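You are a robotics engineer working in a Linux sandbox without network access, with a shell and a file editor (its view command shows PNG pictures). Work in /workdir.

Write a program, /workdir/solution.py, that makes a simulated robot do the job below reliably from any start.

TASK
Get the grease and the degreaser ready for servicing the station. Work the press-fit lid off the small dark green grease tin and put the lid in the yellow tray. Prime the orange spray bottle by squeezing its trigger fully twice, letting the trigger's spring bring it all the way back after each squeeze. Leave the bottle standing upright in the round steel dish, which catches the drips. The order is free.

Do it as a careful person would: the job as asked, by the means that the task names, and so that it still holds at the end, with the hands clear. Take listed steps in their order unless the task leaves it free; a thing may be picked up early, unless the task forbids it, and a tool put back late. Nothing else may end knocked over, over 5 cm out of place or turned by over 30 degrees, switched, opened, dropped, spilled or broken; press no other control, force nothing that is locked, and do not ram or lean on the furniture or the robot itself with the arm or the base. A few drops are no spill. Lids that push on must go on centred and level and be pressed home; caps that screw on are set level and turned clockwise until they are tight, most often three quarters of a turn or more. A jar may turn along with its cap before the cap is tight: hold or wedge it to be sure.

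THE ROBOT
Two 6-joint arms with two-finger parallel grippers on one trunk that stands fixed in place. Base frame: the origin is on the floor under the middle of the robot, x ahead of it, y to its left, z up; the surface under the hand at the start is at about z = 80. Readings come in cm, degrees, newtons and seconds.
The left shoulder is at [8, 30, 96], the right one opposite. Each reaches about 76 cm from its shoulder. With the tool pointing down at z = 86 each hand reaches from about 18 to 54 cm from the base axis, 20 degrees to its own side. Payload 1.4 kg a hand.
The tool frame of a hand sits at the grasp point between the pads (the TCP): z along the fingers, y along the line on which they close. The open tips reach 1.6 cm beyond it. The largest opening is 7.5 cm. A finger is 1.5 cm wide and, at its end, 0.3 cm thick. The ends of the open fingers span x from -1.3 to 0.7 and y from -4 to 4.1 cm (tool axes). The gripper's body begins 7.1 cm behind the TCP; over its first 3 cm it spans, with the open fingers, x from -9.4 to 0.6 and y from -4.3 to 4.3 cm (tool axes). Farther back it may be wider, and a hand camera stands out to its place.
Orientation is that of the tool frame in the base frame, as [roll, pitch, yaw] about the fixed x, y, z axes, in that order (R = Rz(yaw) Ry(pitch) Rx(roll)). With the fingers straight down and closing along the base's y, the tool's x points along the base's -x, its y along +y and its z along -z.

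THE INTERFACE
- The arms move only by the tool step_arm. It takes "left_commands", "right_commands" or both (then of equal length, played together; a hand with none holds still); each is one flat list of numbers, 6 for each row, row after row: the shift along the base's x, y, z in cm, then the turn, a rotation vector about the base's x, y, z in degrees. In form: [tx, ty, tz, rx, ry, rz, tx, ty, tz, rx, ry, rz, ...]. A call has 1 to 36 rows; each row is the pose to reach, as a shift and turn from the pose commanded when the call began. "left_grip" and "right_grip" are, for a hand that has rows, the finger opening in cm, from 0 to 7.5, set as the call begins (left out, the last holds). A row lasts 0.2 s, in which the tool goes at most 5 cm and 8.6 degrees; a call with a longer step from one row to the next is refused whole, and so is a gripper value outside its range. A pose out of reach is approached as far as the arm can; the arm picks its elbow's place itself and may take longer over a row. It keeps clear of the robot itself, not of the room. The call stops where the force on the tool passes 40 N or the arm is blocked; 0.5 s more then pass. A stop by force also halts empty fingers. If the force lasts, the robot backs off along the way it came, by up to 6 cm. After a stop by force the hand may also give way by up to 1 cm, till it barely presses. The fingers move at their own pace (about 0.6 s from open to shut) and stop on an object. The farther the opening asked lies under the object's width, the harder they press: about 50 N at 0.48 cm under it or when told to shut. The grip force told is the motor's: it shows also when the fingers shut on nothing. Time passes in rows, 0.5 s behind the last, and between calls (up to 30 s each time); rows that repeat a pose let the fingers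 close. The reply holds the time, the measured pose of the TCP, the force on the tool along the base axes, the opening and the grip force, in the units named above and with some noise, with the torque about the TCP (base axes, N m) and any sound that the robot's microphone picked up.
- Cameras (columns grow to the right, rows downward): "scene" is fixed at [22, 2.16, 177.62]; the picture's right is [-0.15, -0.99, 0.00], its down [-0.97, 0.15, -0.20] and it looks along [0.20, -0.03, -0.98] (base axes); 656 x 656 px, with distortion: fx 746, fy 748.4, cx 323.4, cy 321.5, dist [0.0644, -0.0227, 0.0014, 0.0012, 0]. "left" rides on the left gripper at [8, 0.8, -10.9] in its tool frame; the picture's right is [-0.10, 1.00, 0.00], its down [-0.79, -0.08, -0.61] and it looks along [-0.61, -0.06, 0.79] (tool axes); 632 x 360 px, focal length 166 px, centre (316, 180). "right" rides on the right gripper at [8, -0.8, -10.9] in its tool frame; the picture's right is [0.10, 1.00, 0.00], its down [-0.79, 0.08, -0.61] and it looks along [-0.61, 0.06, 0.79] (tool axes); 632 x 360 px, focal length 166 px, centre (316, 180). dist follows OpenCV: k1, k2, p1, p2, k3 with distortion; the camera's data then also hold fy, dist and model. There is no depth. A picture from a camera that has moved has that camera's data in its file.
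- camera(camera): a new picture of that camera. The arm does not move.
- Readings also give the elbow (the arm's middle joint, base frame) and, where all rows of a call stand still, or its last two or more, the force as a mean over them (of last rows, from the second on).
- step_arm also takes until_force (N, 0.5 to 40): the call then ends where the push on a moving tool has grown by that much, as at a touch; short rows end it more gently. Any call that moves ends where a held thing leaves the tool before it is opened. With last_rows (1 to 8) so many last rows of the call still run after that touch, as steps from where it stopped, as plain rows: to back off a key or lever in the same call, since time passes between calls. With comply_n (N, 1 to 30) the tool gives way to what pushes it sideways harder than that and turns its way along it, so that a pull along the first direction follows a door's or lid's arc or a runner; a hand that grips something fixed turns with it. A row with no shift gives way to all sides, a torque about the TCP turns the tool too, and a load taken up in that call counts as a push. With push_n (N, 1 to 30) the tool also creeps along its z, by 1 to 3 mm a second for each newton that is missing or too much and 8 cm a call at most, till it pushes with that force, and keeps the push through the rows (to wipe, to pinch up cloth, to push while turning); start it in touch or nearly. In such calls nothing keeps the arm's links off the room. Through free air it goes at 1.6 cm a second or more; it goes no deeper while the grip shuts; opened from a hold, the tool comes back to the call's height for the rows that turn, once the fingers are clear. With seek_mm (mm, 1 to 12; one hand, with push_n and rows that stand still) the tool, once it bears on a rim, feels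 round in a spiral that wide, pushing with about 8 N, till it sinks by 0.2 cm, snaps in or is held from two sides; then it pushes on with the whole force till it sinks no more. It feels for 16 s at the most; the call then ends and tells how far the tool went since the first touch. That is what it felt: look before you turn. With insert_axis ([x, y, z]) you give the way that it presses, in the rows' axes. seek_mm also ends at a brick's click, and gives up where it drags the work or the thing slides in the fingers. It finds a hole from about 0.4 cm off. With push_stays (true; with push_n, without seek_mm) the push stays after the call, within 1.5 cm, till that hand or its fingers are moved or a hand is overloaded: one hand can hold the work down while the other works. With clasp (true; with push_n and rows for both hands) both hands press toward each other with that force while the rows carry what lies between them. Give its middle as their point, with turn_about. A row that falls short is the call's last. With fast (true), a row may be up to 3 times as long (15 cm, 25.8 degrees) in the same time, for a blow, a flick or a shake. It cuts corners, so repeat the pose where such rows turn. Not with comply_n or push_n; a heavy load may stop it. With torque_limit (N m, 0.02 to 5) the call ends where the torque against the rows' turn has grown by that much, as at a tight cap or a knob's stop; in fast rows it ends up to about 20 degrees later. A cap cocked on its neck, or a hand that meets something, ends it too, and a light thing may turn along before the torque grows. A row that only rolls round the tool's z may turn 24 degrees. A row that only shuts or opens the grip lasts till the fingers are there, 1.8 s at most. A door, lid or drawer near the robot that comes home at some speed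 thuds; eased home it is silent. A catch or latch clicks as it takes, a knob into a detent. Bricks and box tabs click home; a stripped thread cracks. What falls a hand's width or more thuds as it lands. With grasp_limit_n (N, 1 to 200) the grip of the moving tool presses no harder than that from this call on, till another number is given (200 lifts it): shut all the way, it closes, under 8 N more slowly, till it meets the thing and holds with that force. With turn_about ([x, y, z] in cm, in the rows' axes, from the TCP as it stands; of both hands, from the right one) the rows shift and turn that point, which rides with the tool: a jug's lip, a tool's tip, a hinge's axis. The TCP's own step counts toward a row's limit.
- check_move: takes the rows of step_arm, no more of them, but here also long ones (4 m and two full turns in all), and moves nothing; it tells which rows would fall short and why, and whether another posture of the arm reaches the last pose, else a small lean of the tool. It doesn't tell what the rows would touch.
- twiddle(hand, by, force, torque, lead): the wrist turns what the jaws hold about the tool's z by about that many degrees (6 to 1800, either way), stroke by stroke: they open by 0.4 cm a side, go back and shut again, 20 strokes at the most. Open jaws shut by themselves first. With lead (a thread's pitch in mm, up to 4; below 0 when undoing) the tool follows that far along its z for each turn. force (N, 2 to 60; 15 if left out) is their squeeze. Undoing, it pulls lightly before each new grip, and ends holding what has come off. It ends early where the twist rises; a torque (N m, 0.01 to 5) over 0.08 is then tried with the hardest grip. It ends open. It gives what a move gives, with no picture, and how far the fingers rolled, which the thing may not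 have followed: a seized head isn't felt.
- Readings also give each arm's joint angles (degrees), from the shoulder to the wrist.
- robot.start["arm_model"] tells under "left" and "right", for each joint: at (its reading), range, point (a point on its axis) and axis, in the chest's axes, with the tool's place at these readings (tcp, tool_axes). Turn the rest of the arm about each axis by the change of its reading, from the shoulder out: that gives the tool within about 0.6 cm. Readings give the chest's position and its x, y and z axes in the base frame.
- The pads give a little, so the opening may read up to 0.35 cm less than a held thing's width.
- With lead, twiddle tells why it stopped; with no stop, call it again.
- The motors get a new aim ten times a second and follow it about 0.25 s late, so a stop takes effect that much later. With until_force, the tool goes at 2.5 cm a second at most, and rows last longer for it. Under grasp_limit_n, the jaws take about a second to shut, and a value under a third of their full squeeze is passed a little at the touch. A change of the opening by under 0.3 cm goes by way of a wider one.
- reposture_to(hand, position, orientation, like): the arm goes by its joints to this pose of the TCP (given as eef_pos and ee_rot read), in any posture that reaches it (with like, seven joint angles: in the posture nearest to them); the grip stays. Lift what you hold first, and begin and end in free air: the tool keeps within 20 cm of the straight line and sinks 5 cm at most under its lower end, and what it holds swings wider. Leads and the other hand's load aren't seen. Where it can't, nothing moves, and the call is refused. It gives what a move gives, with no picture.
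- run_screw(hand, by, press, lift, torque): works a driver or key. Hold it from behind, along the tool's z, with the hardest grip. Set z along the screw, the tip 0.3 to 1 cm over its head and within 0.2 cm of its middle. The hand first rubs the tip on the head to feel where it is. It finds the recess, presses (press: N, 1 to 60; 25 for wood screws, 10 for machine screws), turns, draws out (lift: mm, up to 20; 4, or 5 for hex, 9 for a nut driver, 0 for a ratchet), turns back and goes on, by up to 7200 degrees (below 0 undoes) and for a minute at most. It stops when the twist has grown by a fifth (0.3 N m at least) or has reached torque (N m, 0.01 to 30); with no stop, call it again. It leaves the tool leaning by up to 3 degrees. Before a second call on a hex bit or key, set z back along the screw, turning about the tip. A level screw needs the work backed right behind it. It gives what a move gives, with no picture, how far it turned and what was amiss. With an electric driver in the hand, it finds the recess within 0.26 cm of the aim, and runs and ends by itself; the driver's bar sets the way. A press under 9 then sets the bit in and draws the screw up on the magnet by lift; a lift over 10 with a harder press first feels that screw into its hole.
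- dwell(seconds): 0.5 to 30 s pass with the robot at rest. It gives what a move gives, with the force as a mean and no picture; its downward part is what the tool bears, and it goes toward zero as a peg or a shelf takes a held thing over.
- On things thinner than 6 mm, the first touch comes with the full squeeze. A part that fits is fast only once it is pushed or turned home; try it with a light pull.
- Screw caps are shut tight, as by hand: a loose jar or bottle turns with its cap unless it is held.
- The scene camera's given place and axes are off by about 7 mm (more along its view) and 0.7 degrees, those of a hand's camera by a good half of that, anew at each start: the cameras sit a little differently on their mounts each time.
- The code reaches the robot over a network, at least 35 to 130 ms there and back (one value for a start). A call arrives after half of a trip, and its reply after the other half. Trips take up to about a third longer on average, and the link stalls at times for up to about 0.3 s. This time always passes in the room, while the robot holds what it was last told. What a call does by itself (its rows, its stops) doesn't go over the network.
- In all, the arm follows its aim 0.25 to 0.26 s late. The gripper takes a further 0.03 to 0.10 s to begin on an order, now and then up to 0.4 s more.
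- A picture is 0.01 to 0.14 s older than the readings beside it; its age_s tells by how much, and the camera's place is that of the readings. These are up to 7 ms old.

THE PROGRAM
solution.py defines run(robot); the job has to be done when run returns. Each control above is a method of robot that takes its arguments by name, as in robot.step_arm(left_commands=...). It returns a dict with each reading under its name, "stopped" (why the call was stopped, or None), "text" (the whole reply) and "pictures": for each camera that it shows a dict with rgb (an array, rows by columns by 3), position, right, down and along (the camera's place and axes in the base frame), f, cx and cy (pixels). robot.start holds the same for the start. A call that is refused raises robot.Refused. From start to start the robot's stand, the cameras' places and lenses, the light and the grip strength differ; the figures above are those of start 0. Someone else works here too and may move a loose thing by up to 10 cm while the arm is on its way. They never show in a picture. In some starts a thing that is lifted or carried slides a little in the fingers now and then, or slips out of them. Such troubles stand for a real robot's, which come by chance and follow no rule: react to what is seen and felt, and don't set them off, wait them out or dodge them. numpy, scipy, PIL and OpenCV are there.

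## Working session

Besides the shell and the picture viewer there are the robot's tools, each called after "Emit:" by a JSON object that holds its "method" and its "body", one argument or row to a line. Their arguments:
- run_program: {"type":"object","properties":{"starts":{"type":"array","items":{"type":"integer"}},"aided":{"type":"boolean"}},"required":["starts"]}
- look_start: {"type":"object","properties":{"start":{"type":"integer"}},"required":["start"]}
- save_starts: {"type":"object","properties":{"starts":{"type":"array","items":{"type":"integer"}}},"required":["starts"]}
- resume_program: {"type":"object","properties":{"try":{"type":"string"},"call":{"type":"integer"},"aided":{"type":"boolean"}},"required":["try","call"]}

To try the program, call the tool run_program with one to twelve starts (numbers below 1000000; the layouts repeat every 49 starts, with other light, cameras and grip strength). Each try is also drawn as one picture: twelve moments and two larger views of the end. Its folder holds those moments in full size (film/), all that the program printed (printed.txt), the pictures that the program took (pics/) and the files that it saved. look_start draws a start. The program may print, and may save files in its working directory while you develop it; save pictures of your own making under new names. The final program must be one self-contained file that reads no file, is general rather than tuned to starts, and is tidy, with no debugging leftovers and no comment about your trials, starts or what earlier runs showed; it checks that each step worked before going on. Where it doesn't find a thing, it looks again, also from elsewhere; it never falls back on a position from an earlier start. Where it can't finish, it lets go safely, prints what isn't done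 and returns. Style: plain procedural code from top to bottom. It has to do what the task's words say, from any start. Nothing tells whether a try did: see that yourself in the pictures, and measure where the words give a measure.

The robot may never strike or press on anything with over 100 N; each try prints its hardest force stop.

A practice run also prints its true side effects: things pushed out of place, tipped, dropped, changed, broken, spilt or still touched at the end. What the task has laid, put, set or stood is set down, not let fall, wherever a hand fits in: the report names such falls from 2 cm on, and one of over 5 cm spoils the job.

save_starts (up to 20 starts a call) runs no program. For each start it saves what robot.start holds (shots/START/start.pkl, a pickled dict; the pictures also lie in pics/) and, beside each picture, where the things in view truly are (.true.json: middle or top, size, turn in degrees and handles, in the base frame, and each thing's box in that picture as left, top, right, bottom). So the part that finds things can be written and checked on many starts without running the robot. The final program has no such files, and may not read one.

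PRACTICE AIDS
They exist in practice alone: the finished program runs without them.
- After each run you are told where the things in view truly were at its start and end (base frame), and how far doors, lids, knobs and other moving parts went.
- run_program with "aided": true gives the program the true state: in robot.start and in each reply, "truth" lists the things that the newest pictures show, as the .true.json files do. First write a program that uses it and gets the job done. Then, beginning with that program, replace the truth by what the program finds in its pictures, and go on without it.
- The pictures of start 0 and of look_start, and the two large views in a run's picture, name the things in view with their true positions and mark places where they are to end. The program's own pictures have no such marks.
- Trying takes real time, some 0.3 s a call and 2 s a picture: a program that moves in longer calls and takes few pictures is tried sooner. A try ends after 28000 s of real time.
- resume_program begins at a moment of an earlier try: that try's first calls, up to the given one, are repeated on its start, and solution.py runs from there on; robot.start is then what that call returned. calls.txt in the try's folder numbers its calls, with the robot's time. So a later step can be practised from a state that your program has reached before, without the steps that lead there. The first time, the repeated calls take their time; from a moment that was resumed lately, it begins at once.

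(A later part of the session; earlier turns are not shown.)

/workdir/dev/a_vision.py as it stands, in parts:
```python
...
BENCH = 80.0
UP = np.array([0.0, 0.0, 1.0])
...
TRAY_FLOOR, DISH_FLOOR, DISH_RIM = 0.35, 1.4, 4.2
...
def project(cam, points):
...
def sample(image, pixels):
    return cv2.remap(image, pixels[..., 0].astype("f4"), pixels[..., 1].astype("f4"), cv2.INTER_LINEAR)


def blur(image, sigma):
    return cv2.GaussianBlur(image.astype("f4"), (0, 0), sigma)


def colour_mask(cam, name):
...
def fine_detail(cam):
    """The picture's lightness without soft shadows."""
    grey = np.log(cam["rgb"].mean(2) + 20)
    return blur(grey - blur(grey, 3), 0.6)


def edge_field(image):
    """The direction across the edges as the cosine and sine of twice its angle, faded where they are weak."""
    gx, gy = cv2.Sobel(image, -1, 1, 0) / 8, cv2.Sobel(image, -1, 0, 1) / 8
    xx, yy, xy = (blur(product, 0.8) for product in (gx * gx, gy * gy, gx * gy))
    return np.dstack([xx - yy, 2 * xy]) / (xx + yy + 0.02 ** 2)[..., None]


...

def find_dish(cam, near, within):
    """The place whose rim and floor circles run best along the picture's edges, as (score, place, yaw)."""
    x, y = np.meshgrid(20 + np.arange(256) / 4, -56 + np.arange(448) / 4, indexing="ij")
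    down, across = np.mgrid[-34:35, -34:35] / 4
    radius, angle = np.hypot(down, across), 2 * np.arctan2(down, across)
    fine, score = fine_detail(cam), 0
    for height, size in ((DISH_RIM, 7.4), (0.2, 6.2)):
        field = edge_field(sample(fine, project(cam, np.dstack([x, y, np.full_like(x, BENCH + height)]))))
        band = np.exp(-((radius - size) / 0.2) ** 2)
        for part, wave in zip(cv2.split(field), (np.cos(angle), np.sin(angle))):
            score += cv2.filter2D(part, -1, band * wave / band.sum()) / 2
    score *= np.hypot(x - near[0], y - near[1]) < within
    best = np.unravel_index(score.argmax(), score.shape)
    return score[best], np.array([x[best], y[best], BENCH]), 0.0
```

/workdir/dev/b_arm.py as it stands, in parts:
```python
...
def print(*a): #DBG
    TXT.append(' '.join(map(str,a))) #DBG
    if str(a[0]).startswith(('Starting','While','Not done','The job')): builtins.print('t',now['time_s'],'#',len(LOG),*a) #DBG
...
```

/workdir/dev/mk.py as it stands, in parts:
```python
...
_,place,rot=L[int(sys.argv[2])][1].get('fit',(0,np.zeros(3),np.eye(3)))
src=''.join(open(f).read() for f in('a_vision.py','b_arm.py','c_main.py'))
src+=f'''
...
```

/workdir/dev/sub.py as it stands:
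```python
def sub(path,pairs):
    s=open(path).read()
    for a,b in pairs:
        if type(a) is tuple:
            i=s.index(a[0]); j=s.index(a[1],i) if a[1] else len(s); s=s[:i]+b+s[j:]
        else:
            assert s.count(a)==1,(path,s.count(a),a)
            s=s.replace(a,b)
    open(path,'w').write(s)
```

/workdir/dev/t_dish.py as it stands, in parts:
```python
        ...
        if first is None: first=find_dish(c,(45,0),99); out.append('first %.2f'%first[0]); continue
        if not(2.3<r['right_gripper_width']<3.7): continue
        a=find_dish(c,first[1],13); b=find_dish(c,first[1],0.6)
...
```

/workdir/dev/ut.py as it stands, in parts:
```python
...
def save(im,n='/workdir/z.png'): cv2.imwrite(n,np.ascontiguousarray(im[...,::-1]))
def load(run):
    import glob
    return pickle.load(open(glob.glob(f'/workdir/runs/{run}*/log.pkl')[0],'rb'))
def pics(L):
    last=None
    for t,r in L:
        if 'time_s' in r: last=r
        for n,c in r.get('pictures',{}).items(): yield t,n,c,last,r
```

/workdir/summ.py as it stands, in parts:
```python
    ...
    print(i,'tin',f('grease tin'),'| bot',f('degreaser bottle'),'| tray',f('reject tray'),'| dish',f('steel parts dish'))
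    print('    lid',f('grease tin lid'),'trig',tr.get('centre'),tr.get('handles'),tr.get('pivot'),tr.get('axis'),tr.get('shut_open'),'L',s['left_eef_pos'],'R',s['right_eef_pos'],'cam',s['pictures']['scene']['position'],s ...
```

```bash
cd /workdir/dev; cat ut.py | head -30; cat > t_watch.py <<'E'
from ut import *; import glob,re
exec(open('a_vision.py').read())
def dish_scores(cam,mask_on):
    x, y = np.meshgrid(20 + np.arange(256) / 4, -56 + np.arange(448) / 4, indexing="ij")
    down, across = np.mgrid[-34:35, -34:35] / 4
    radius, angle = np.hypot(down, across), 2 * np.arctan2(down, across)
    fine, score = fine_detail(cam), 0
    value=blur(cam['rgb'],.7).max(2)
    hidden=cv2.dilate((colour_mask(cam,'orange')|(value<mask_on*np.median(value[250:450,150:500]))).astype('u1'),np.ones((7,7),'u1')).astype('f4')*(mask_on>0)
    for height, size in ((DISH_RIM, 7.4), (0.2, 6.2)):
        px=project(cam, np.dstack([x, y, np.full_like(x, BENCH + height)]))
        field = edge_field(sample(fine, px))*(1-sample(hidden,px))[...,None]
        band = np.exp(-((radius - size) / 0.2) ** 2)
        for part, wave in zip(cv2.split(field), (np.cos(angle), np.sin(angle))):
            score += cv2.filter2D(part, -1, band * wave / band.sum()) / 2
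    return x,y,score
tiles=[]
for d in sorted(glob.glob('/workdir/runs/024_*')+glob.glob('/workdir/runs/037_*')+glob.glob('/workdir/runs/020_*')):
    L=pickle.load(open(d+'/log.pkl','rb'))
    sc=[l for l in L if l[0]=='scene']
    c0=dict(sc[0][1],rgb=sc[0][3]); home=find_dish(c0,(45,0),99)[1]
    for l in sc:
        r=l[2]
        if 3<r['right_gripper_width']<3.6 and np.linalg.norm(np.array(r['right_eef_pos'])[:2]-home[:2])<5:
            cam=dict(l[1],rgb=l[3]); out=[]
            for m in (0,.55):
                x,y,s=dish_scores(cam,m); dist=np.hypot(x-home[0],y-home[1])
                far=s*((dist>2.5)&(dist<13)); loc=cv2.dilate(s.astype('f4'),np.ones((8,8),'u1'))[(dist>3)&(dist<10)]
                out.append('stays %.2f false max %.2f null50/95 %.2f %.2f'%(s[dist<1].max(),far.max(),*np.percentile(loc,[50,95])))
            print(d[-11:],*out,sep=' | ')
            u,v=project(cam,home+2*UP).astype(int); tiles.append(cv2.resize(l[3][v-90:v+90,u-90:u+90],(240,240))); break
tiles=tiles[-10:]
save(np.vstack([np.hstack(tiles[k:k+5]) for k in (0,5)]))
E
python t_watch.py
```

```text
import numpy as np,cv2,pickle
from scipy.spatial.transform import Rotation as Rot
np.set_printoptions(precision=2,suppress=True,linewidth=200)
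def proj(c,P):
    P=np.asarray(P,float)-c['position']
    z=P@c['along']; x=P@c['right']/z; y=P@c['down']/z
    if 'dist' in c:
        k1,k2,p1,p2,k3=c['dist']; r2=x*x+y*y; g=1+k1*r2+k2*r2*r2+k3*r2**3
        x,y=x*g+2*p1*x*y+p2*(r2+2*x*x),y*g+p1*(r2+2*y*y)+2*p2*x*y
    return np.stack([x*c['f']+c['cx'],y*c.get('fy',c['f'])+c['cy']],-1)
def pose(r,h): return np.array(r[h+'_eef_pos'],float),Rot.from_euler('xyz',r[h+'_ee_rot'],degrees=True).as_matrix()
def rect(c,O,U,V,ur,vr,s=30,grid=1):
    us=np.arange(*ur,1/s); vs=np.arange(*vr,1/s)[::-1]
    A,B=np.meshgrid(us,vs)
    uv=proj(c,np.array(O)+A[...,None]*np.array(U)+B[...,None]*np.array(V)).astype('f4')
    im=cv2.remap(c['rgb'],uv[...,0],uv[...,1],cv2.INTER_CUBIC)
    o=im.copy()
    for u in range(int(np.ceil(ur[0])),int(ur[1])+1,grid):
        x=int((u-ur[0])*s); cv2.line(o,(x,0),(x,im.shape[0]),(0,255,255),1); cv2.putText(im,str(u),(x+2,12),0,.4,(255,0,0),1)
    for v in range(int(np.ceil(vr[0])),int(vr[1])+1,grid):
        y=int((vr[1]-v)*s); cv2.line(o,(0,y),(im.shape[1],y),(0,255,255),1); cv2.putText(im,str(v),(2,y-2),0,.4,(255,0,0),1)
    return cv2.addWeighted(im,.8,o,.2,0)
def save(im,n='/workdir/z.png'): cv2.imwrite(n,np.ascontiguousarray(im[...,::-1]))
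def load(run):
    import glob
    return pickle.load(open(glob.glob(f'/workdir/runs/{run}*/log.pkl')[0],'rb'))
def pics(L):
    last=None
    for t,r in L:
        if 'time_s' in r: last=r
020_start11 | stays 0.37 false max 0.40 null50/95 0.04 0.29 | stays 0.31 false max 0.21 null50/95 0.02 0.16
020_start12 | stays 0.48 false max 0.26 null50/95 0.07 0.22 | stays 0.35 false max 0.17 null50/95 0.04 0.15
020_start13 | stays 0.56 false max 0.25 null50/95 0.06 0.24 | stays 0.41 false max 0.21 null50/95 0.04 0.16
020_start14 | stays 0.58 false max 0.25 null50/95 0.07 0.24 | stays 0.40 false max 0.19 null50/95 0.04 0.15
020_start16 | stays 0.63 false max 0.33 null50/95 0.02 0.27 | stays 0.52 false max 0.20 null50/95 0.02 0.18
020_start17 | stays 0.33 false max 0.34 null50/95 0.04 0.25 | stays 0.29 false max 0.20 null50/95 0.03 0.16
/020_start3 | stays 0.43 false max 0.27 null50/95 0.08 0.19 | stays 0.31 false max 0.14 null50/95 0.04 0.12
/020_start9 | stays 0.61 false max 0.26 null50/95 0.04 0.22 | stays 0.53 false max 0.19 null50/95 0.03 0.18
024_start15 | stays 0.43 false max 0.25 null50/95 0.07 0.22 | stays 0.42 false max 0.18 null50/95 0.04 0.16
024_start18 | stays 0.33 false max 0.28 null50/95 0.07 0.22 | stays 0.36 false max 0.17 null50/95 0.05 0.13
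024_start19 | stays 0.45 false max 0.32 null50/95 0.07 0.19 | stays 0.35 false max 0.16 null50/95 0.04 0.12
024_start20 | stays 0.60 false max 0.21 null50/95 0.06 0.21 | stays 0.45 false max 0.19 null50/95 0.04 0.14
024_start22 | stays 0.64 false max 0.24 null50/95 0.04 0.20 | stays 0.54 false max 0.20 null50/95 0.03 0.17
/024_start4 | stays 0.48 false max 0.26 null50/95 0.02 0.17 | stays 0.34 false max 0.15 null50/95 0.02 0.14
/024_start9 | stays 0.60 false max 0.22 null50/95 0.05 0.19 | stays 0.56 false max 0.22 null50/95 0.03 0.20
037_start11 | stays 0.32 false max 0.30 null50/95 0.05 0.26 | stays 0.25 false max 0.14 null50/95 0.04 0.13
037_start18 | stays 0.31 false max 0.37 null50/95 0.06 0.27 | stays 0.35 false max 0.19 null50/95 0.04 0.16
037_start21 | stays 0.38 false max 0.33 null50/95 0.06 0.28 | stays 0.37 false max 0.19 null50/95 0.04 0.19
037_start22 | stays 0.61 false max 0.26 null50/95 0.04 0.21 | stays 0.52 false max 0.20 null50/95 0.03 0.16
037_start23 | stays 0.28 false max 0.38 null50/95 0.06 0.29 | stays 0.30 false max 0.19 null50/95 0.03 0.17
/037_start9 | stays 0.61 false max 0.24 null50/95 0.05 0.19 | stays 0.56 false max 0.23 null50/95 0.03 0.19
```

View /workdir/z.png

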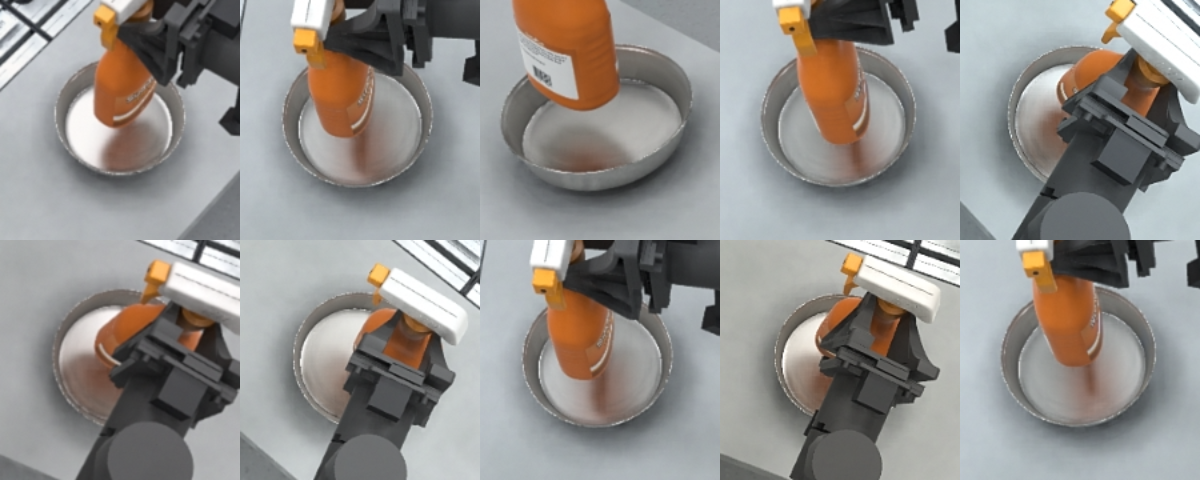

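```bash
cd /workdir/dev; python - <<'E'
from sub import sub
sub('a_vision.py',[('''    fine, score = fine_detail(cam), 0
    for height, size in ((DISH_RIM, 7.4), (0.2, 6.2)):
        field = edge_field(sample(fine, project(cam, np.dstack([x, y, np.full_like(x, BENCH + height)]))))
''','''    fine, value, score = fine_detail(cam), blur(cam["rgb"], 0.7).max(2), 0
    hand_or_bottle = (value < 0.5 * np.percentile(value, 75)) | colour_mask(cam, "orange")
    clear = cv2.erode((~hand_or_bottle).astype("f4"), np.ones((7, 7), "u1"))
    for height, size in ((DISH_RIM, 7.4), (0.2, 6.2)):
        pixels = project(cam, np.dstack([x, y, np.full_like(x, BENCH + height)]))
        field = edge_field(sample(fine, pixels)) * sample(clear, pixels)[..., None]
''')])
E
cat > t_watch.py <<'E'
from ut import *; import glob,re,json
src=open('a_vision.py').read(); exec(src)
exec(src[src.index('def find_dish'):].replace('def find_dish','def dish_scores').replace('    score *= np.hypot','    return x,y,score\n    score *= np.hypot'))
R=[]
for d in sorted(glob.glob('/workdir/runs/024_*')+glob.glob('/workdir/runs/037_*')+glob.glob('/workdir/runs/020_*')):
    L=pickle.load(open(d+'/log.pkl','rb'))
    sc=[l for l in L if l[0]=='scene']
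    c0=dict(sc[0][1],rgb=sc[0][3]); s0,home,_=find_dish(c0,(45,0),99); row=[s0]
    for l in sc:
        r=l[2]
        if 3<r['right_gripper_width']<3.6 and np.linalg.norm(np.array(r['right_eef_pos'])[:2]-home[:2])<5:
            x,y,s=dish_scores(dict(l[1],rgb=l[3]),0,0); dist=np.hypot(x-home[0],y-home[1])
            row+=[s[dist<1].max(),(s*((dist>2.5)&(dist<13))).max()]; break
    x,y,s=dish_scores(dict(sc[-1][1],rgb=sc[-1][3]),0,0); dist=np.hypot(x-home[0],y-home[1]); row+=[s[dist<1].max(),s[dist>2.5].max()]
    R.append(row)
print(np.array(R).T)
out=[]
for k in range(40):
    s=pickle.load(open(f'/workdir/shots/{k}/start.pkl','rb')); cam=s['pictures']['scene']; sc,p,_=find_dish(cam,(45,0),99)
    t=[(48,-21),(53,-26),(48,-26),(58,-21),(53,-16),(53,-21)][k%6]; out.append((sc,np.linalg.norm(p[:2]-t)))
print(np.array(out).T)
E
python t_watch.py
```

```text
Traceback (most recent call last):
  File "/workdir/dev/t_watch.py", line 16, in <module>
    print(np.array(R).T)
          ~~~~~~~~^^^
ValueError: setting an array element with a sequence. The requested array has an inhomogeneous shape after 1 dimensions. The detected shape was (22,) + inhomogeneous part.
```

```bash
cd /workdir/dev; wc -l a_vision.py b_arm.py c_main.py; cat b_arm.py
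```

```text
  347 a_vision.py
  186 b_arm.py
  542 c_main.py
 1075 total


# Arms and hand cameras

import pickle #DBG
np.set_printoptions(precision=2,suppress=True,linewidth=200) #DBG
LOG=[] #DBG
import builtins; TXT=[] #DBG
def print(*a): #DBG
    TXT.append(' '.join(map(str,a))) #DBG
    if str(a[0]).startswith(('Starting','While','Not done','The job')): builtins.print('t',now['time_s'],'#',len(LOG),*a) #DBG
def dump(robot=None): #DBG
    if robot: look(robot,'scene'); show('left'); show('right'); print(*[(n,truth(n)) for n in('degreaser bottle','grease tin','grease tin lid')]) #DBG
    pickle.dump(LOG,open('log.pkl','wb')); open('dbg.txt','w').write('\n'.join(TXT)) #DBG
def show(h,tag=''): #DBG
    r=now; print(f"{tag:10s}",h[0],'t',r['time_s'],'p',r[h+'_eef_pos'],'F',r[h+'_force'],'w',r[h+'_gripper_width'],r[h+'_grip_force'],'q',np.round(np.array(r[h+'_joint angles'])[[0,1,3,4,5,6]]).astype(int).tolist(),r['stopped'] or '',[l for l in r['text'].split('\n') if not l.startswith(('left_','right_','chest','time_s')) and 'joints allow' not in l] or '') #DBG
def truth(name): #DBG
    for x in now.get('truth') or []: #DBG
        if x['name']==name: return [x.get(k) for k in('centre','yaw','tilt','now') if k in x] #DBG
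    return '' #DBG
now = {}      # the latest readings
aims = {}     # each hand's commanded pose
mounts = {}   # each hand camera's place and axes in its tool frame
cargo = {}    # the name of the thing that each hand holds
hold = {}     # that thing's pose in the tool frame


class Trouble(Exception):
    """A step did not work."""


def pose(hand):
    return (np.array(now[hand + "_eef_pos"], float),
            Rotation.from_euler("xyz", now[hand + "_ee_rot"], degrees=True).as_matrix())


def opening(hand):
    return now[hand + "_gripper_width"]


def facing(heading, tilt):
    """Tool axes with the fingers swung up from straight down by tilt, towards heading, closing level."""
    return turn([0, 0, heading]) @ turn([0, -tilt, 0]) @ np.diag([-1.0, 1.0, -1.0])


def spin_between(old, new):
    return Rotation.from_matrix(new @ old.T).as_rotvec(degrees=True)


def shift(robot, hand, by, spin=(0, 0, 0), via=(), pace=3.5, rest=0, width=None, **options):
    """Shift and turn the commanded pose at pace cm a row, by way of other shifts and turns, then rest some rows."""
    rows, before = [np.zeros(6)], aims[hand]
    for stop in [*via, np.r_[by, spin]]:
        leg = stop - rows[-1]
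        count = max(np.linalg.norm(leg[:3]) / pace, np.linalg.norm(leg[3:]) / min(7, 3 * pace))
        count = int(np.clip(np.ceil(count), 1, (36 - rest) // (len(via) + 1)))
        rows += list(np.linspace(rows[-1], stop, count + 1)[1:])
    options[hand + "_commands"] = np.ravel(rows[1:] + rest * rows[-1:]).tolist()
    if width is not None:
        options[hand + "_grip"] = float(width)
    now.update(robot.step_arm(**options))
    if 'reach' in now['text'] or 'heard' in now['text'] or now['stopped']: show(hand,'note') #DBG
    aims[hand] = before[0] + by, turn(spin) @ before[1]
    sagged = cargo.get(hand) == "bottle" and "blocked" in (now["stopped"] or "")
    if sagged:  # the command has fallen back to the trailing tool, which has then sunk by as much again
        trail = lag(hand) / 2
        aims[hand] = pose(hand)[0] + trail[:3], turn(trail[3:]) @ pose(hand)[1]
    elif now["stopped"]:
        aims[hand] = pose(hand)
    print('mv',hand[0],now['time_s'],'n',count,'by',np.array(by,float),np.round(spin,1),'lag',lag(hand).round(1),'p',pose(hand)[0],'q',np.round(np.array(now[hand+'_joint angles'])[[0,1,3,4,5,6]],1).tolist(),'w',opening(hand)) #DBG
    lost = [f"the {cargo.pop(name)} slipped out of the {name} hand" for name in list(cargo) if opening(name) < 1.2]
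    if lost or now["stopped"] and not sagged:
        raise Trouble(" and ".join(lost) or now["stopped"])


def move(robot, hand, place, rot, **options):
    here, turned = pose(hand)
    shift(robot, hand, place - here, spin_between(turned, rot), **options)


def settle(robot, hand, place, rot, within=0.15, **options):
    """Move, then make up for what friction and sag have left."""
    for _ in range(4):
        move(robot, hand, place, rot, **options)
        if np.linalg.norm(pose(hand)[0] - place) < within:
            break
    if np.linalg.norm(pose(hand)[0] - place) > within+.3: print('   settle',hand,pose(hand)[0]-place,spin_between(pose(hand)[1],rot)) #DBG


def lag(hand):
    """How far the commanded pose lies from the measured one, as a shift and a turn."""
    place, rot = pose(hand)
    return np.r_[aims[hand][0] - place, spin_between(rot, aims[hand][1])]


def grip(robot, hand, width, **options):
    shift(robot, hand, np.zeros(3), width=width, **options)


def withdraw(robot, hand, by):
    """Draw the fingers straight back, at first in short corrected steps so that the wrist does not lag."""
    place, rot = pose(hand)
    for back in (0.6, 1.3, 2.1, 3, 4, by):
        move(robot, hand, place - back * rot[:, 2], rot, pace=2)


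def note_hold(hand, thing, place, rot):
    here, turned = pose(hand)
    cargo[hand], hold[hand] = thing, (turned.T @ (place - here), turned.T @ rot)


def carried(hand):
    """The pose of the thing in a hand."""
    here, turned = pose(hand)
    return here + turned @ hold[hand][0], turned @ hold[hand][1]


def pose_for(hand, place, rot):
    """The pose of the tool that brings the thing in a hand to this pose."""
    turned = rot @ hold[hand][1].T
    return place - turned @ hold[hand][0], turned


def release(robot, hand, *widths):
    cargo.pop(hand, None)
    for width in widths:
        grip(robot, hand, width)


def blades(hand):
    """The two fingers as convex bodies in the base frame."""
    place, rot = pose(hand)
    corners = np.array([[0.6, 0, 1.6], [-0.7, 0, 1.6], [0.6, 0.25, 1.6], [0.6, 0, -6.5], [0.6, 2.6, -5],
                        [-7, 0, -6.5], [-7, 2.6, -6.5]]) + [0, opening(hand) / 2, 0]
    return [corners * [1, side, 1] @ rot.T + place for side in (-1, 1)]


def finger_edges(width):
    """Points on the fingers' outline in the tool frame, with the directions along it and out of it."""
    lines = [((0.6, 0.32, 1.2), (0.6, 0.70, -0.92), 10, 1), ((0.6, 0.80, -1.25), (0.6, 2.21, -4.6), 14, 1),
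             ((-0.84, 0.03, 1.41), (-2.1, 0.01, -0.3), 7, -1), ((-2.44, 0.03, -0.7), (-4.14, 0.13, -2.7), 7, -1)]
    rows = []
    for side in (-1, 1):
        for first, last, count, way in lines:
            first, last = (np.array([x, side * (width / 2 + y), z]) for x, y, z in (first, last))
            rows += [[point, last - first, [0, side * way, 0]] for point in np.linspace(first, last, count)]
        rows += [[[0.6, side * (width / 2 + y), 1.6], [0, 1, 0], [0, 0, 1]] for y in (0.06, 0.1, 0.14)]
    return np.array(rows).transpose(1, 0, 2)


def calibrate(hand, picture):
    """Find from the fingers' outline where the hand's camera sits on its mount; tells whether that worked."""
    place, rot = pose(hand)
    cam = dict(picture, position=rot.T @ (picture["position"] - place),
               **{axis: rot.T @ picture[axis] for axis in ("right", "down", "along")})
    value = blur(cam["rgb"], 0.7).max(2)
    dark = value < 1.5 * np.median(value[280:320, 270:360]) + 12
    points, along, out = finger_edges(opening(hand))
    pixels = project(cam, points)
    normals = (project(cam, points + 0.01 * along) - pixels)[:, ::-1] * [1, -1]
    outward = np.sign((normals * (project(cam, points + 0.1 * out) - pixels)).sum(1))
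    normals *= (outward / np.linalg.norm(normals, axis=1))[:, None]
    shifts = grid((1.4, 1.4, 1.4), 0.15)
    tried, soft = project(cam, points + shifts[:, None]), blur(dark, 1)
    error = shifts[(sample(soft, tried - 2 * normals) - sample(soft, tried + 2 * normals)).mean(1).argmax()]
    for reach in (3, 2):
        pixels = project(cam, points + error)
        offsets = mask_edges(cam, dark, pixels, normals, reach)
        hit, edges = np.isfinite(offsets), pixels + normals * offsets[:, None]
        error = least_squares(lambda e: np.r_[((project(cam, points + e) - edges) * normals).sum(1)[hit], e / 2],
                              error, loss="cauchy", f_scale=0.5).x
    mounts[hand] = dict(cam, position=cam["position"] - error)
    print('calib',hand,error,'%.2f'%hit.mean()) #DBG
    return hit.mean() > 0.7


def look(robot, name):
    reply = robot.camera(camera=name)
    cam = reply["pictures"][name]
    if 'truth' in reply: now['truth']=reply['truth'] #DBG
    if name != "scene":
        (place, rot), mount = pose(name), mounts[name]
        cam = dict(cam, position=place + rot @ mount["position"],
                   **{axis: rot @ mount[axis] for axis in ("right", "down", "along")})
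    LOG.append((name,{k:v for k,v in cam.items() if k!='rgb'},{k:v for k,v in now.items() if k not in('pictures','arm_model')},cam['rgb'])) #DBG
    return cam
```

```bash
cd /workdir/dev; cat c_main.py
```

```text
# Finding things

SHOULDER = {"left": np.array([6.0, 30.0, 0.0]), "right": np.array([6.0, -30.0, 0.0])}
PARK = {"left": ([31, 34, 99], facing(0, 25)), "right": ([33, -34, 100], facing(0, 80))}
LOOKOUT = {"left": ([30, 14, 104], facing(-15, 10)), "right": ([27, -18, 106], facing(10, 10))}
CANS = {"tin": TIN, "open tin": OPEN_TIN, "lid": LID}

# What has been done, where the things in the hands are to be put down, and how the two arms' readings differ.
known = {"squeezes": 0, "opened": False, "arm offset": (np.zeros(3), np.eye(3))}


def bearing(hand, place):
    return np.degrees(np.arctan2(*(place - SHOULDER[hand])[1::-1]))


def distance(hand, place):
    return np.linalg.norm((place - SHOULDER[hand])[:2])


def apart(one, other):
    return np.linalg.norm(one[:2] - other[:2])


def park(robot, hand):
    place, rot = pose(hand)
    if np.linalg.norm(place - PARK[hand][0]) > 4:
        if hand == "right" and place[1] > -28:
            move(robot, hand, [min(place[0], 33), place[1] - 3, max(place[2], 99)], rot)
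        move(robot, hand, *PARK[hand])


def find(cam, thing, near=(45, 0), within=99):
    """The pose of a thing on the bench, or None."""
    if thing == "bottle":
        finds, least = [found for floor in (0, DISH_FLOOR)
                        for found in find_coloured(cam, "orange", BOTTLE, range(0, 360, 15), WHITE_HEAD, 6, floor)
                        if (apart(found[1], known["dish"]) < 7) == (floor > 0)], 0.65
    elif thing == "tray":
        finds, least = find_coloured(cam, "yellow", TRAY, range(-45, 45, 15)), 0.3
    elif thing == "dish":
        finds, least = [find_dish(cam, near, within)], 0.3
    elif thing == "open tin":
        finds, least = find_coloured(cam, "tan", GREASE), 0.6
    elif thing == "lid":
        finds, least = [found for found in find_coloured(cam, "green", LID)
                        if apart(found[1], known["open tin"]) > 3.5 and apart(found[1], known["tray"][0]) < 28], 0.7
    else:
        finds, least = find_coloured(cam, "green", TIN), 0.7
    print(f'find#{len(LOG)-1}',thing,*['%.2f %s %s'%f for f in finds],truth({'bottle':'degreaser bottle','tin':'grease tin','open tin':'grease tin','lid':'grease tin lid','tray':'reject tray','dish':'steel parts dish'}[thing])) #DBG
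    finds = [found for found in finds if found[0] > least and apart(found[1], near) < within]
    if not finds:
        return None
    _, place, yaw = max(finds, key=lambda found: found[0])
    return place, turn(yaw * UP)


def survey(robot, thing):
    """Find a thing with the scene camera; failing that, look again past parked arms, then with their cameras."""
    found = find(look(robot, "scene"), thing)
    if found is None:
        for hand in PARK:
            park(robot, hand)
        found = find(look(robot, "scene"), thing)
    for hand in LOOKOUT:
        if found is None:
            settle(robot, hand, *LOOKOUT[hand], within=1)
            found = find(look(robot, hand), thing)
            park(robot, hand)
    if found is None:
        raise Trouble(f"the {thing} was not found")
    return found


def see(robot, hand, thing, place, rot, half=1.5, lean=2, needed=True):
    """A thing's pose by a hand's camera, within half of the expected one, which stands if none is needed."""
    cam, least = look(robot, hand), 0.45
    if thing == "bottle":
        fit = fit_coloured(cam, "orange", BOTTLE, place, rot, [half] * 3, blades(hand), WHITE_HEAD, (0, -12, 12))
    elif thing == "tray":
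        fit = fit_coloured(cam, "yellow", TRAY, place, rot, (half, half, 2), blades(hand), (), (0, -25, 25))
    else:
        other = [(blade - carried(name)[0]) @ carried(name)[1]
                 for name in cargo if name != hand and cargo[name] == thing for blade in blades(name)]
        fit = fit_can(cam, CANS[thing], place, rot, half, lean, blades(hand), other)
        least = 0.45 if np.linalg.norm(fit[1] - place) < 1 else 0.6
    p,r=pose(hand); s_,p_,r_=fit; LOG[-1][1]['fit']=({'bottle':BOTTLE,'tray':TRAY,**CANS}[thing],p_,r_) #DBG
    print(f'see#{len(LOG)-1} t',now['time_s'],hand[0],thing,p_,r_[:2,2]*57,'%.0f'%np.degrees(np.arctan2(r_[1,0],r_[0,0])),'| %.2f'%s_,'d %.1f'%np.linalg.norm(p_-place),'tip',r_.T@(p+1.6*r[:,2]-p_),'w',opening(hand),*[truth(n) for n in {'bottle':['degreaser bottle','degreaser bottle trigger'],'tin':['grease tin'],'open tin':['grease tin'],'lid':['grease tin lid'],'tray':['reject tray']}[thing]]) #DBG
    if fit[0] >= least:
        return fit[1:]
    if needed:
        raise Trouble(f"the {hand} camera did not find the {thing} where it was expected")
    return place, rot


def check_hold(robot, hand):
    """Look at the thing in a hand and note its hold anew; gives how far it has slid."""
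    expected = carried(hand)
    place, rot = see(robot, hand, cargo[hand], *expected, half=2, lean=4, needed=False)
    note_hold(hand, cargo[hand], place, rot)
    return np.linalg.norm(place - expected[0])


def carry(robot, hand, place, rot, within=0.4, pace=1.5):
    """Bring the thing in a hand to a pose, making up for slides."""
    for _ in range(3):
        settle(robot, hand, *pose_for(hand, place, rot), within=within, pace=pace)
        if check_hold(robot, hand) < 0.6:
            break


# The bottle

# A grasp on the bottle: how far to the nozzle's side, how high, and the tips how far past its middle.
COLLAR = 0.1, 15.35, 1.0
TRIGGER = 1.65, 15.1, 0.85
CARRY_HEIGHT = 7


def bottle_grasp(place, rot, grasp, back):
    along, height, depth = grasp
    way = rot[:, 1] * np.sign(rot[:, 1] @ (place - SHOULDER["right"]))
    return (place + along * rot[:, 0] + height * rot[:, 2] - (1.6 - depth + back) * way,
            np.c_[-rot[:, 2], np.cross(rot[:, 2], way), way])


def reach_bottle(robot, spot, rot, grasp, width):
    """Bring the open fingers round the bottle's neck in stages, checking by camera at each.

    Gives the bottle's place as the scene camera last saw it, and its pose as the right hand saw it untouched.
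    """
    for _ in range(3):
        move(robot, "right", *bottle_grasp(spot, rot, grasp, 11), width=width)
        before, (spot, rot) = spot, survey(robot, "bottle")
        if np.linalg.norm(spot - before) < 1:
            break
    place, rot = see(robot, "right", "bottle", spot, rot, half=4)
    for back, within in ((4, 0.8), (2.4, 0.3), (1.1, 0.3), (0, 0.3)):
        if back > 2:
            tool = bottle_grasp(place, rot, grasp, back)[1]
        for _ in range(4):
            settle(robot, "right", bottle_grasp(place, rot, grasp, back)[0], tool, pace=0.6 + back / 2)
            place, rot = see(robot, "right", "bottle", place, rot)
            miss = (bottle_grasp(place, rot, grasp, back)[0] - pose("right")[0]) @ tool
            if np.linalg.norm(miss * [0.8, 1, 0.5]) < within:
                break
        if back > 2:
            standing = place, rot
    return spot, *standing


def centre_on_bottle(robot, place, rot, grasp):
    """Shift the open fingers sideways till neither of them touches the bottle."""
    for _ in range(4):
        place, rot = see(robot, "right", "bottle", place, rot, needed=False)
        here, tool = pose("right")
        miss = (bottle_grasp(place, rot, grasp, 0)[0] - here) @ tool[:, 1]
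        if abs(miss) < 0.25:
            break
        shift(robot, "right", miss * tool[:, 1], pace=0.4)
    return place, rot


def heave_bottle(robot, place, rot):
    """Carry the bottle in few brisk moves: the arm trails so far under it that a slow finish counts as blocked."""
    for _ in range(4):
        if np.linalg.norm(carried("right")[0] - place) > 1.2:
            move(robot, "right", *pose_for("right", place, rot), pace=1.5)
            check_hold(robot, "right")


def set_bottle_down(robot):
    """Lower the bottle, hand its weight over before the fingers open, and draw back."""
    goal, rot = known["bottle"]
    heave_bottle(robot, np.r_[goal[:2], carried("right")[0][2]], rot)
    (here, turned), (place, tool) = pose("right"), pose_for("right", goal, rot)
    lowered = np.r_[place - here, spin_between(turned, tool)]
    relieved = lowered + known["empty lag"] - lag("right")
    shift(robot, "right", relieved[:3], relieved[3:], via=[lowered - [0, 0, 0.5, 0, 0, 0]], pace=0.6)
    check_hold(robot, "right")
    place, rot = carried("right")
    release(robot, "right", *(opening("right") + np.array([0.35, 0.85])))
    centre_on_bottle(robot, place, rot, COLLAR)
    withdraw(robot, "right", 10)


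def dish_has_moved(robot):
    """Look for the dish, which the arm may partly hide, and follow it if it clearly shows at another place."""
    cam = look(robot, "scene")
    stays, moved = (find_dish(cam, known["dish"], within) for within in (1, 13))
    print('watch %.2f %.2f'%(stays[0],moved[0]),moved[1],truth('steel parts dish')) #DBG
    if moved[0] < max(0.3, stays[0] + 0.1):
        return False
    known["dish"] = moved[1]
    return True


def hover_over_dish(robot, offset, rot):
    """Carry the bottle over the dish, checking that the dish stays put; gives the place on its floor to stand it.

    The offset leads from a place as the scene camera sees it to that place as the right hand sees it.
    """
    lead = 0.7 * pose("right")[1][:, 2] - 0.7 * rot[:, 0]  # letting go and squeezing draw the bottle back by this
    for _ in range(3):
        goal = known["dish"] + offset + lead * [1, 1, 0]
        heave_bottle(robot, goal + CARRY_HEIGHT * UP, rot)
        if not dish_has_moved(robot):
            break
    return goal + DISH_FLOOR * UP


def stand_bottle_in_dish(robot):
    known["dish"], _ = survey(robot, "dish")
    spot, rot = survey(robot, "bottle")
    if apart(spot, known["dish"]) < 3.5:
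        return True
    spot, place, rot = reach_bottle(robot, spot, rot, COLLAR, 4.2)
    grip(robot, "right", 0, grasp_limit_n=40, rest=5)
    show('right','grip') #DBG
    if not 2.3 < opening("right") < 3.7:
        raise Trouble("the fingers missed the bottle's collar")
    known["bottle"], known["empty lag"] = (place, rot), lag("right")
    note_hold("right", "bottle", place, rot)
    check_hold(robot, "right")
    for height in (1.5, 3):
        move(robot, "right", *pose_for("right", place + height * UP, rot), pace=1)
    heave_bottle(robot, place + CARRY_HEIGHT * UP, rot)
    dish_has_moved(robot)
    known["bottle"] = hover_over_dish(robot, place - spot, rot), rot
    set_bottle_down(robot)
    park(robot, "right")
    return False


def prime_bottle(robot):
    if known["squeezes"] >= 2:
        return True
    known["dish"], _ = survey(robot, "dish")
    _, place, rot = reach_bottle(robot, *survey(robot, "bottle"), TRIGGER, 7.5)
    while known["squeezes"] < 2:
        grip(robot, "right", 6.7)
        shift(robot, "right", -0.5 * rot[:, 0], pace=0.1, rest=3, width=0, grasp_limit_n=30)
        show('right','squeeze') #DBG
        full = "click" in now["text"] or 4.5 < opening("right") < 5.1
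        known["squeezes"] += full
        see(robot, "right", "bottle", place, rot, needed=False) #DBG
        for width in (5.7, 6.2, 6.8, 7.5):
            shift(robot, "right", 0.2 * rot[:, 0], width=width)
        place, rot = centre_on_bottle(robot, place, rot, TRIGGER)
        if not full:
            raise Trouble("the trigger did not go all the way in")
    withdraw(robot, "right", 10)
    park(robot, "right")
    return False


# The tin

# A grasp on the tin or the lid: heading and tilt in its frame, the tips' height, and how far they pass its axis.
BY_THE_BODY = 90, 87, 1.15, 0.55
TOP_GRIP = 3.95


def by_the_top(height=TOP_GRIP):
    return 0, known["tilt"], height, 0


def can_grasp(place, rot, grasp, back=0):
    heading, tilt, height, depth = grasp
    tool = rot @ facing(heading, tilt)
    return place + height * rot[:, 2] - (1.6 - depth + back) * tool[:, 2], tool


def take_can(robot, hand, thing, place, rot, grasp, width, needed=True):
    """Close in on the tin or the lid in stages, checking by camera at each, and grip it."""
    settle(robot, hand, *can_grasp(place, rot, grasp, 7.5), within=1, width=width)
    place, rot = see(robot, hand, thing, place, rot, half=3.5, lean=5, needed=needed)
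    for back, within in ((4.5, 0.6), (2, 0.35), (0, 0.3)):
        for _ in range(4):
            settle(robot, hand, *can_grasp(place, rot, grasp, back), pace=1)
            place, rot = see(robot, hand, thing, place, rot, half=1, needed=needed)
            if np.linalg.norm(can_grasp(place, rot, grasp, back)[0] - pose(hand)[0]) < within:
                break
    grip(robot, hand, 0, grasp_limit_n=40, rest=5)
    show(hand,'grip') #DBG
    if not 4.0 < opening(hand) < 4.9:
        raise Trouble(f"the {hand} fingers missed the {thing}")
    note_hold(hand, thing, *see(robot, hand, thing, place, rot, half=1, needed=False))


def tilt_to_reach(place):
    return np.clip(20 + 2.2 * (distance("left", place) - 51), 20, 50)


def pick_up(robot, thing, spot, heading, height=TOP_GRIP):
    """Lift the tin or the lid just off the bench with the left hand."""
    known["tilt"] = tilt_to_reach(spot)
    take_can(robot, "left", thing, spot, turn(heading * UP), by_the_top(height), 7.5)
    place, rot = carried("left")
    if thing != "lid":
        known["left home"] = place + known.setdefault("tin's spot", spot) - spot, rot
    move(robot, "left", *pose_for("left", place + 1.5 * UP, rot), pace=0.8)


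def meeting_pose(home, rot, dish):
    """A pose low over the bench that both arms reach, leaning so that the right camera clears the bench."""
    def cost(place):
        excess = [distance("left", place) - 50.5, distance("right", place) - 64, 27 - (place - dish)[1]]
        return np.linalg.norm(place - home) + 5 * np.maximum(excess, 0).sum()

    place = min(home + grid((14, 14, 0), 1), key=cost)
    return place + 2.15 * UP, rot @ turn([-28, 0, 0]) @ turn([0, min(known["tilt"] - 32, 0), 0])


def tin_for_left():
    """The pose of the tin in the right hand, as the left arm's readings would have it."""
    place, rot = carried("right")
    return place + known["arm offset"][0], known["arm offset"][1] @ rot


def pull_lid_off(robot):
    """With the body in the right hand, draw the lid off along the tin's axis with the left."""
    check_hold(robot, "left")
    (place, rot), (there, turned) = carried("left"), carried("right")
    known["arm offset"] = place - there, rot @ turned.T
    tips = (pose("left")[0] + 1.6 * pose("left")[1][:, 2] - place) @ rot
    if np.linalg.norm(tips - TOP_GRIP * UP) > 0.7:
        release(robot, "left", 6.3)
        withdraw(robot, "left", 6)
        take_can(robot, "left", "tin", *tin_for_left(), by_the_top(), 6.5)
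    for hand in cargo:
        grip(robot, hand, 0, grasp_limit_n=200)
    commanded, level = dict(aims), {hand: pose(hand)[1] for hand in cargo}
    for _ in range(13):
        for hand, way in (("left", rot[:, 2]), ("right", np.zeros(3))):
            shift(robot, hand, way, 0.7 * spin_between(pose(hand)[1], level[hand]), pace=0.5)
        place, turned = carried("left")
        gap = (place - tin_for_left()[0]) @ rot[:, 2]
        print('   gap %.2f'%gap,now['left_force'],opening('left'),opening('right')) #DBG
        if gap > 3.5:
            note_hold("left", "lid", place + LID_SEAT * turned[:, 2], turned)
            cargo["right"], known["opened"] = "open tin", True
            return
    for hand, (place, turned) in commanded.items():
        shift(robot, hand, place - aims[hand][0], spin_between(aims[hand][1], turned), pace=1)
    raise Trouble("the lid did not come off")


def lay_lid_down(robot, needed=True):
    """Lower the lid into the tray till the fingertips are at its floor, and leave it there."""
    tray, rot = known["tray"]
    tool = facing(bearing("left", tray), max(min(known["tilt"], 42), tilt_to_reach(tray)))
    for _ in range(3):
        move(robot, "left", tray + 8.5 * UP, tool, pace=2)
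        before = tray
        known["tray"] = tray, rot = see(robot, "left", "tray", tray, rot, half=12, needed=needed)
        if apart(tray, before) < 3:
            break
    for height in (3, TRAY_FLOOR + 0.1):
        settle(robot, "left", tray + height * UP - 1.6 * tool[:, 2], tool, within=0.5, pace=1)
    show('left','lid down'); look(robot,'left'); print(truth('grease tin lid')) #DBG
    release(robot, "left", 5.9)
    for rise in (4, 10):
        move(robot, "left", pose("left")[0] + rise * UP, tool, pace=rise / 3)


def put_tin_back(robot):
    """Stand the tin that the left hand holds at its home."""
    home, rot = known["left home"]
    carry(robot, "left", home + 1.5 * UP, rot, pace=1)
    settle(robot, "left", *pose_for("left", home - 0.1 * UP, rot), within=0.3, pace=0.5)
    show('left','tin down'); look(robot,'left'); print(truth('grease tin')) #DBG
    release(robot, "left", 5.4, 7)
    withdraw(robot, "left", 8)
    park(robot, "left")


def rock_tin_upright(robot):
    """Set the tin that the right hand holds on its rim at its home, and let it swivel upright in a light grip."""
    home, rot = known["right home"]
    leaning = rot @ turn([-30, 0, 0])
    on_rim = home + 2.25 * (rot - leaning)[:, 1]
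    check_hold(robot, "right")
    carry(robot, "right", on_rim + 1.2 * UP, leaning, pace=1)
    settle(robot, "right", *pose_for("right", on_rim, leaning), within=0.2, pace=0.5)
    show('right','on rim'); look(robot,'right'); print(truth('grease tin')) #DBG
    tips, unpressed = (np.array([0, 0, 1.6]) - hold["right"][0]) @ hold["right"][1], lag("right")
    grip(robot, "right", 0, grasp_limit_n=3)
    tool = rot @ facing(90, 50)
    for _ in range(6):
        move(robot, "right", home + rot @ tips - 1.6 * tool[:, 2] - 0.3 * UP, tool, pace=0.4)
        here, turned = pose("right")
        halfway = rot @ turn([-14, 0, 0])
        _, leaning = see(robot, "right", "open tin", here + 1.6 * turned[:, 2] - halfway @ tips, halfway,
                         half=1, lean=10, needed=False)
        print('   lean',spin_between(rot,leaning)@rot,lag('right'),now['right_grip_force']) #DBG
        if spin_between(rot, leaning) @ rot[:, 0] > -7:
            break
    ease = 0.7 * (unpressed - lag("right"))
    shift(robot, "right", ease[:3], ease[3:], pace=1)
    show('right','upright'); look(robot,'right'); print(truth('grease tin')) #DBG
    release(robot, "right", 5.2, 7)
    withdraw(robot, "right", 9)
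    park(robot, "right")


def open_tin(robot):
    if known["opened"] or find(look(robot, "scene"), "open tin"):
        return True
    known["tray"] = survey(robot, "tray")
    dish, _ = survey(robot, "dish")
    spot, _ = survey(robot, "tin")
    heading = (bearing("left", spot) + bearing("right", spot) - 90) / 2
    move(robot, "right", [30, -14, 98], facing(45, 70))
    settle(robot, "right", *can_grasp(spot, turn(heading * UP), (90, 58, 1, 0), 9), within=1, pace=2.5, width=7.5)
    place, rot = see(robot, "right", "tin", spot, turn(heading * UP), half=3.5, lean=5)
    pick_up(robot, "tin", spot, heading)
    known["right home"] = place + known["tin's spot"] - spot, rot
    carry(robot, "left", *meeting_pose(*known["left home"], dish), pace=1)
    take_can(robot, "right", "tin", *carried("left"), BY_THE_BODY, 7.5)
    place, rot = pose("right")
    pull_lid_off(robot)
    show('right','popped'); look(robot,'right'); print(truth('grease tin')) #DBG
    move(robot, "right", place - 3 * rot[:, 2], rot, pace=1)
    lay_lid_down(robot)
    park(robot, "left")
    rock_tin_upright(robot)
    return False


def put_lid_in_tray(robot):
    known["open tin"], _ = survey(robot, "open tin")
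    known["tray"] = survey(robot, "tray")
    spot, _ = survey(robot, "lid")
    if apart(spot, known["tray"][0]) < 4.3:
        return True
    pick_up(robot, "lid", spot, bearing("left", spot), 0.35)
    lay_lid_down(robot)
    park(robot, "left")
    return False


def return_tin(robot):
    spot, _ = survey(robot, "open tin")
    if apart(spot, known.setdefault("tin's spot", spot)) < 3:
        return True
    pick_up(robot, "open tin", spot, bearing("left", spot), 3)
    put_tin_back(robot)
    return False


# The job

# Each step, with the one that has to be done before it. The bottle goes first: it stands in the right hand's way.
STEPS = [("stand the bottle in the dish", stand_bottle_in_dish, None),
         ("squeeze the trigger twice", prime_bottle, stand_bottle_in_dish),
         ("take the lid off the tin", open_tin, stand_bottle_in_dish),
         ("put the lid in the tray", put_lid_in_tray, open_tin),
         ("leave the tin standing in its place", return_tin, open_tin)]


def clear_empty_hands(robot):
    for hand in PARK:
        if hand not in cargo and np.linalg.norm(pose(hand)[0] - PARK[hand][0]) > 4:
            if opening(hand) > 1.2:
                release(robot, hand, min(1.3 * opening(hand), 7.5))
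            withdraw(robot, hand, 9)
            park(robot, hand)


def put_down_in_place(robot):
    if cargo.get("right") == "bottle":
        set_bottle_down(robot)
    if cargo.get("left") == "lid":
        lay_lid_down(robot, needed=False)
    if len(cargo) == 2:
        del cargo["right"]
        clear_empty_hands(robot)
    if "left" in cargo:
        put_tin_back(robot)
    if "right" in cargo:
        rock_tin_upright(robot)


def put_down_here(robot):
    for hand in list(cargo):
        height = carried(hand)[0][2] - BENCH
        del cargo[hand]
        shift(robot, hand, -max(height - 0.5, 0) * UP, pace=0.5)


def let_go(robot):
    """After a mishap, put down whatever is still held and park both hands."""
    for put_down in 3 * [put_down_in_place] + 3 * [put_down_here]:
        try:
            clear_empty_hands(robot)
            put_down(robot)
            clear_empty_hands(robot)
            return
        except (Trouble, robot.Refused) as why:
            print("While letting go:", why)


def attempt(robot, step):
    """Repeat a step till it finds, on a fresh look, that its work is done."""
    for _ in range(5):
        try:
            if step(robot):
                return True
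        except (Trouble, robot.Refused) as why:
            print("Starting a step anew:", why)
            dump(robot) #DBG
            let_go(robot)
    return False


def get_ready(robot):
    """Calibrate the hands' cameras, against another background if need be, and park the hands."""
    for hand in PARK:
        if not calibrate(hand, robot.camera(camera=hand)["pictures"][hand]):
            settle(robot, hand, *LOOKOUT[hand], within=1, width=7.5)
            calibrate(hand, robot.camera(camera=hand)["pictures"][hand])
    move(robot, "left", *PARK["left"])
    move(robot, "right", [33, -34, 99], facing(0, 15))
    move(robot, "right", *PARK["right"])
    return True


def run(robot):
    now.update(robot.start)
    aims.update({hand: pose(hand) for hand in PARK})
    done = set()
    if attempt(robot, get_ready):
        for _ in range(2):  # the second round checks that everything still holds
            done = {None}
            for _, step, earlier in STEPS:
                if earlier in done and attempt(robot, step):
                    done.add(step)
    undone = [name for name, step, _ in STEPS if step not in done]
    print("Not done: " + "; ".join(undone) if undone else "The job is done.")
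    dump() #DBG
```

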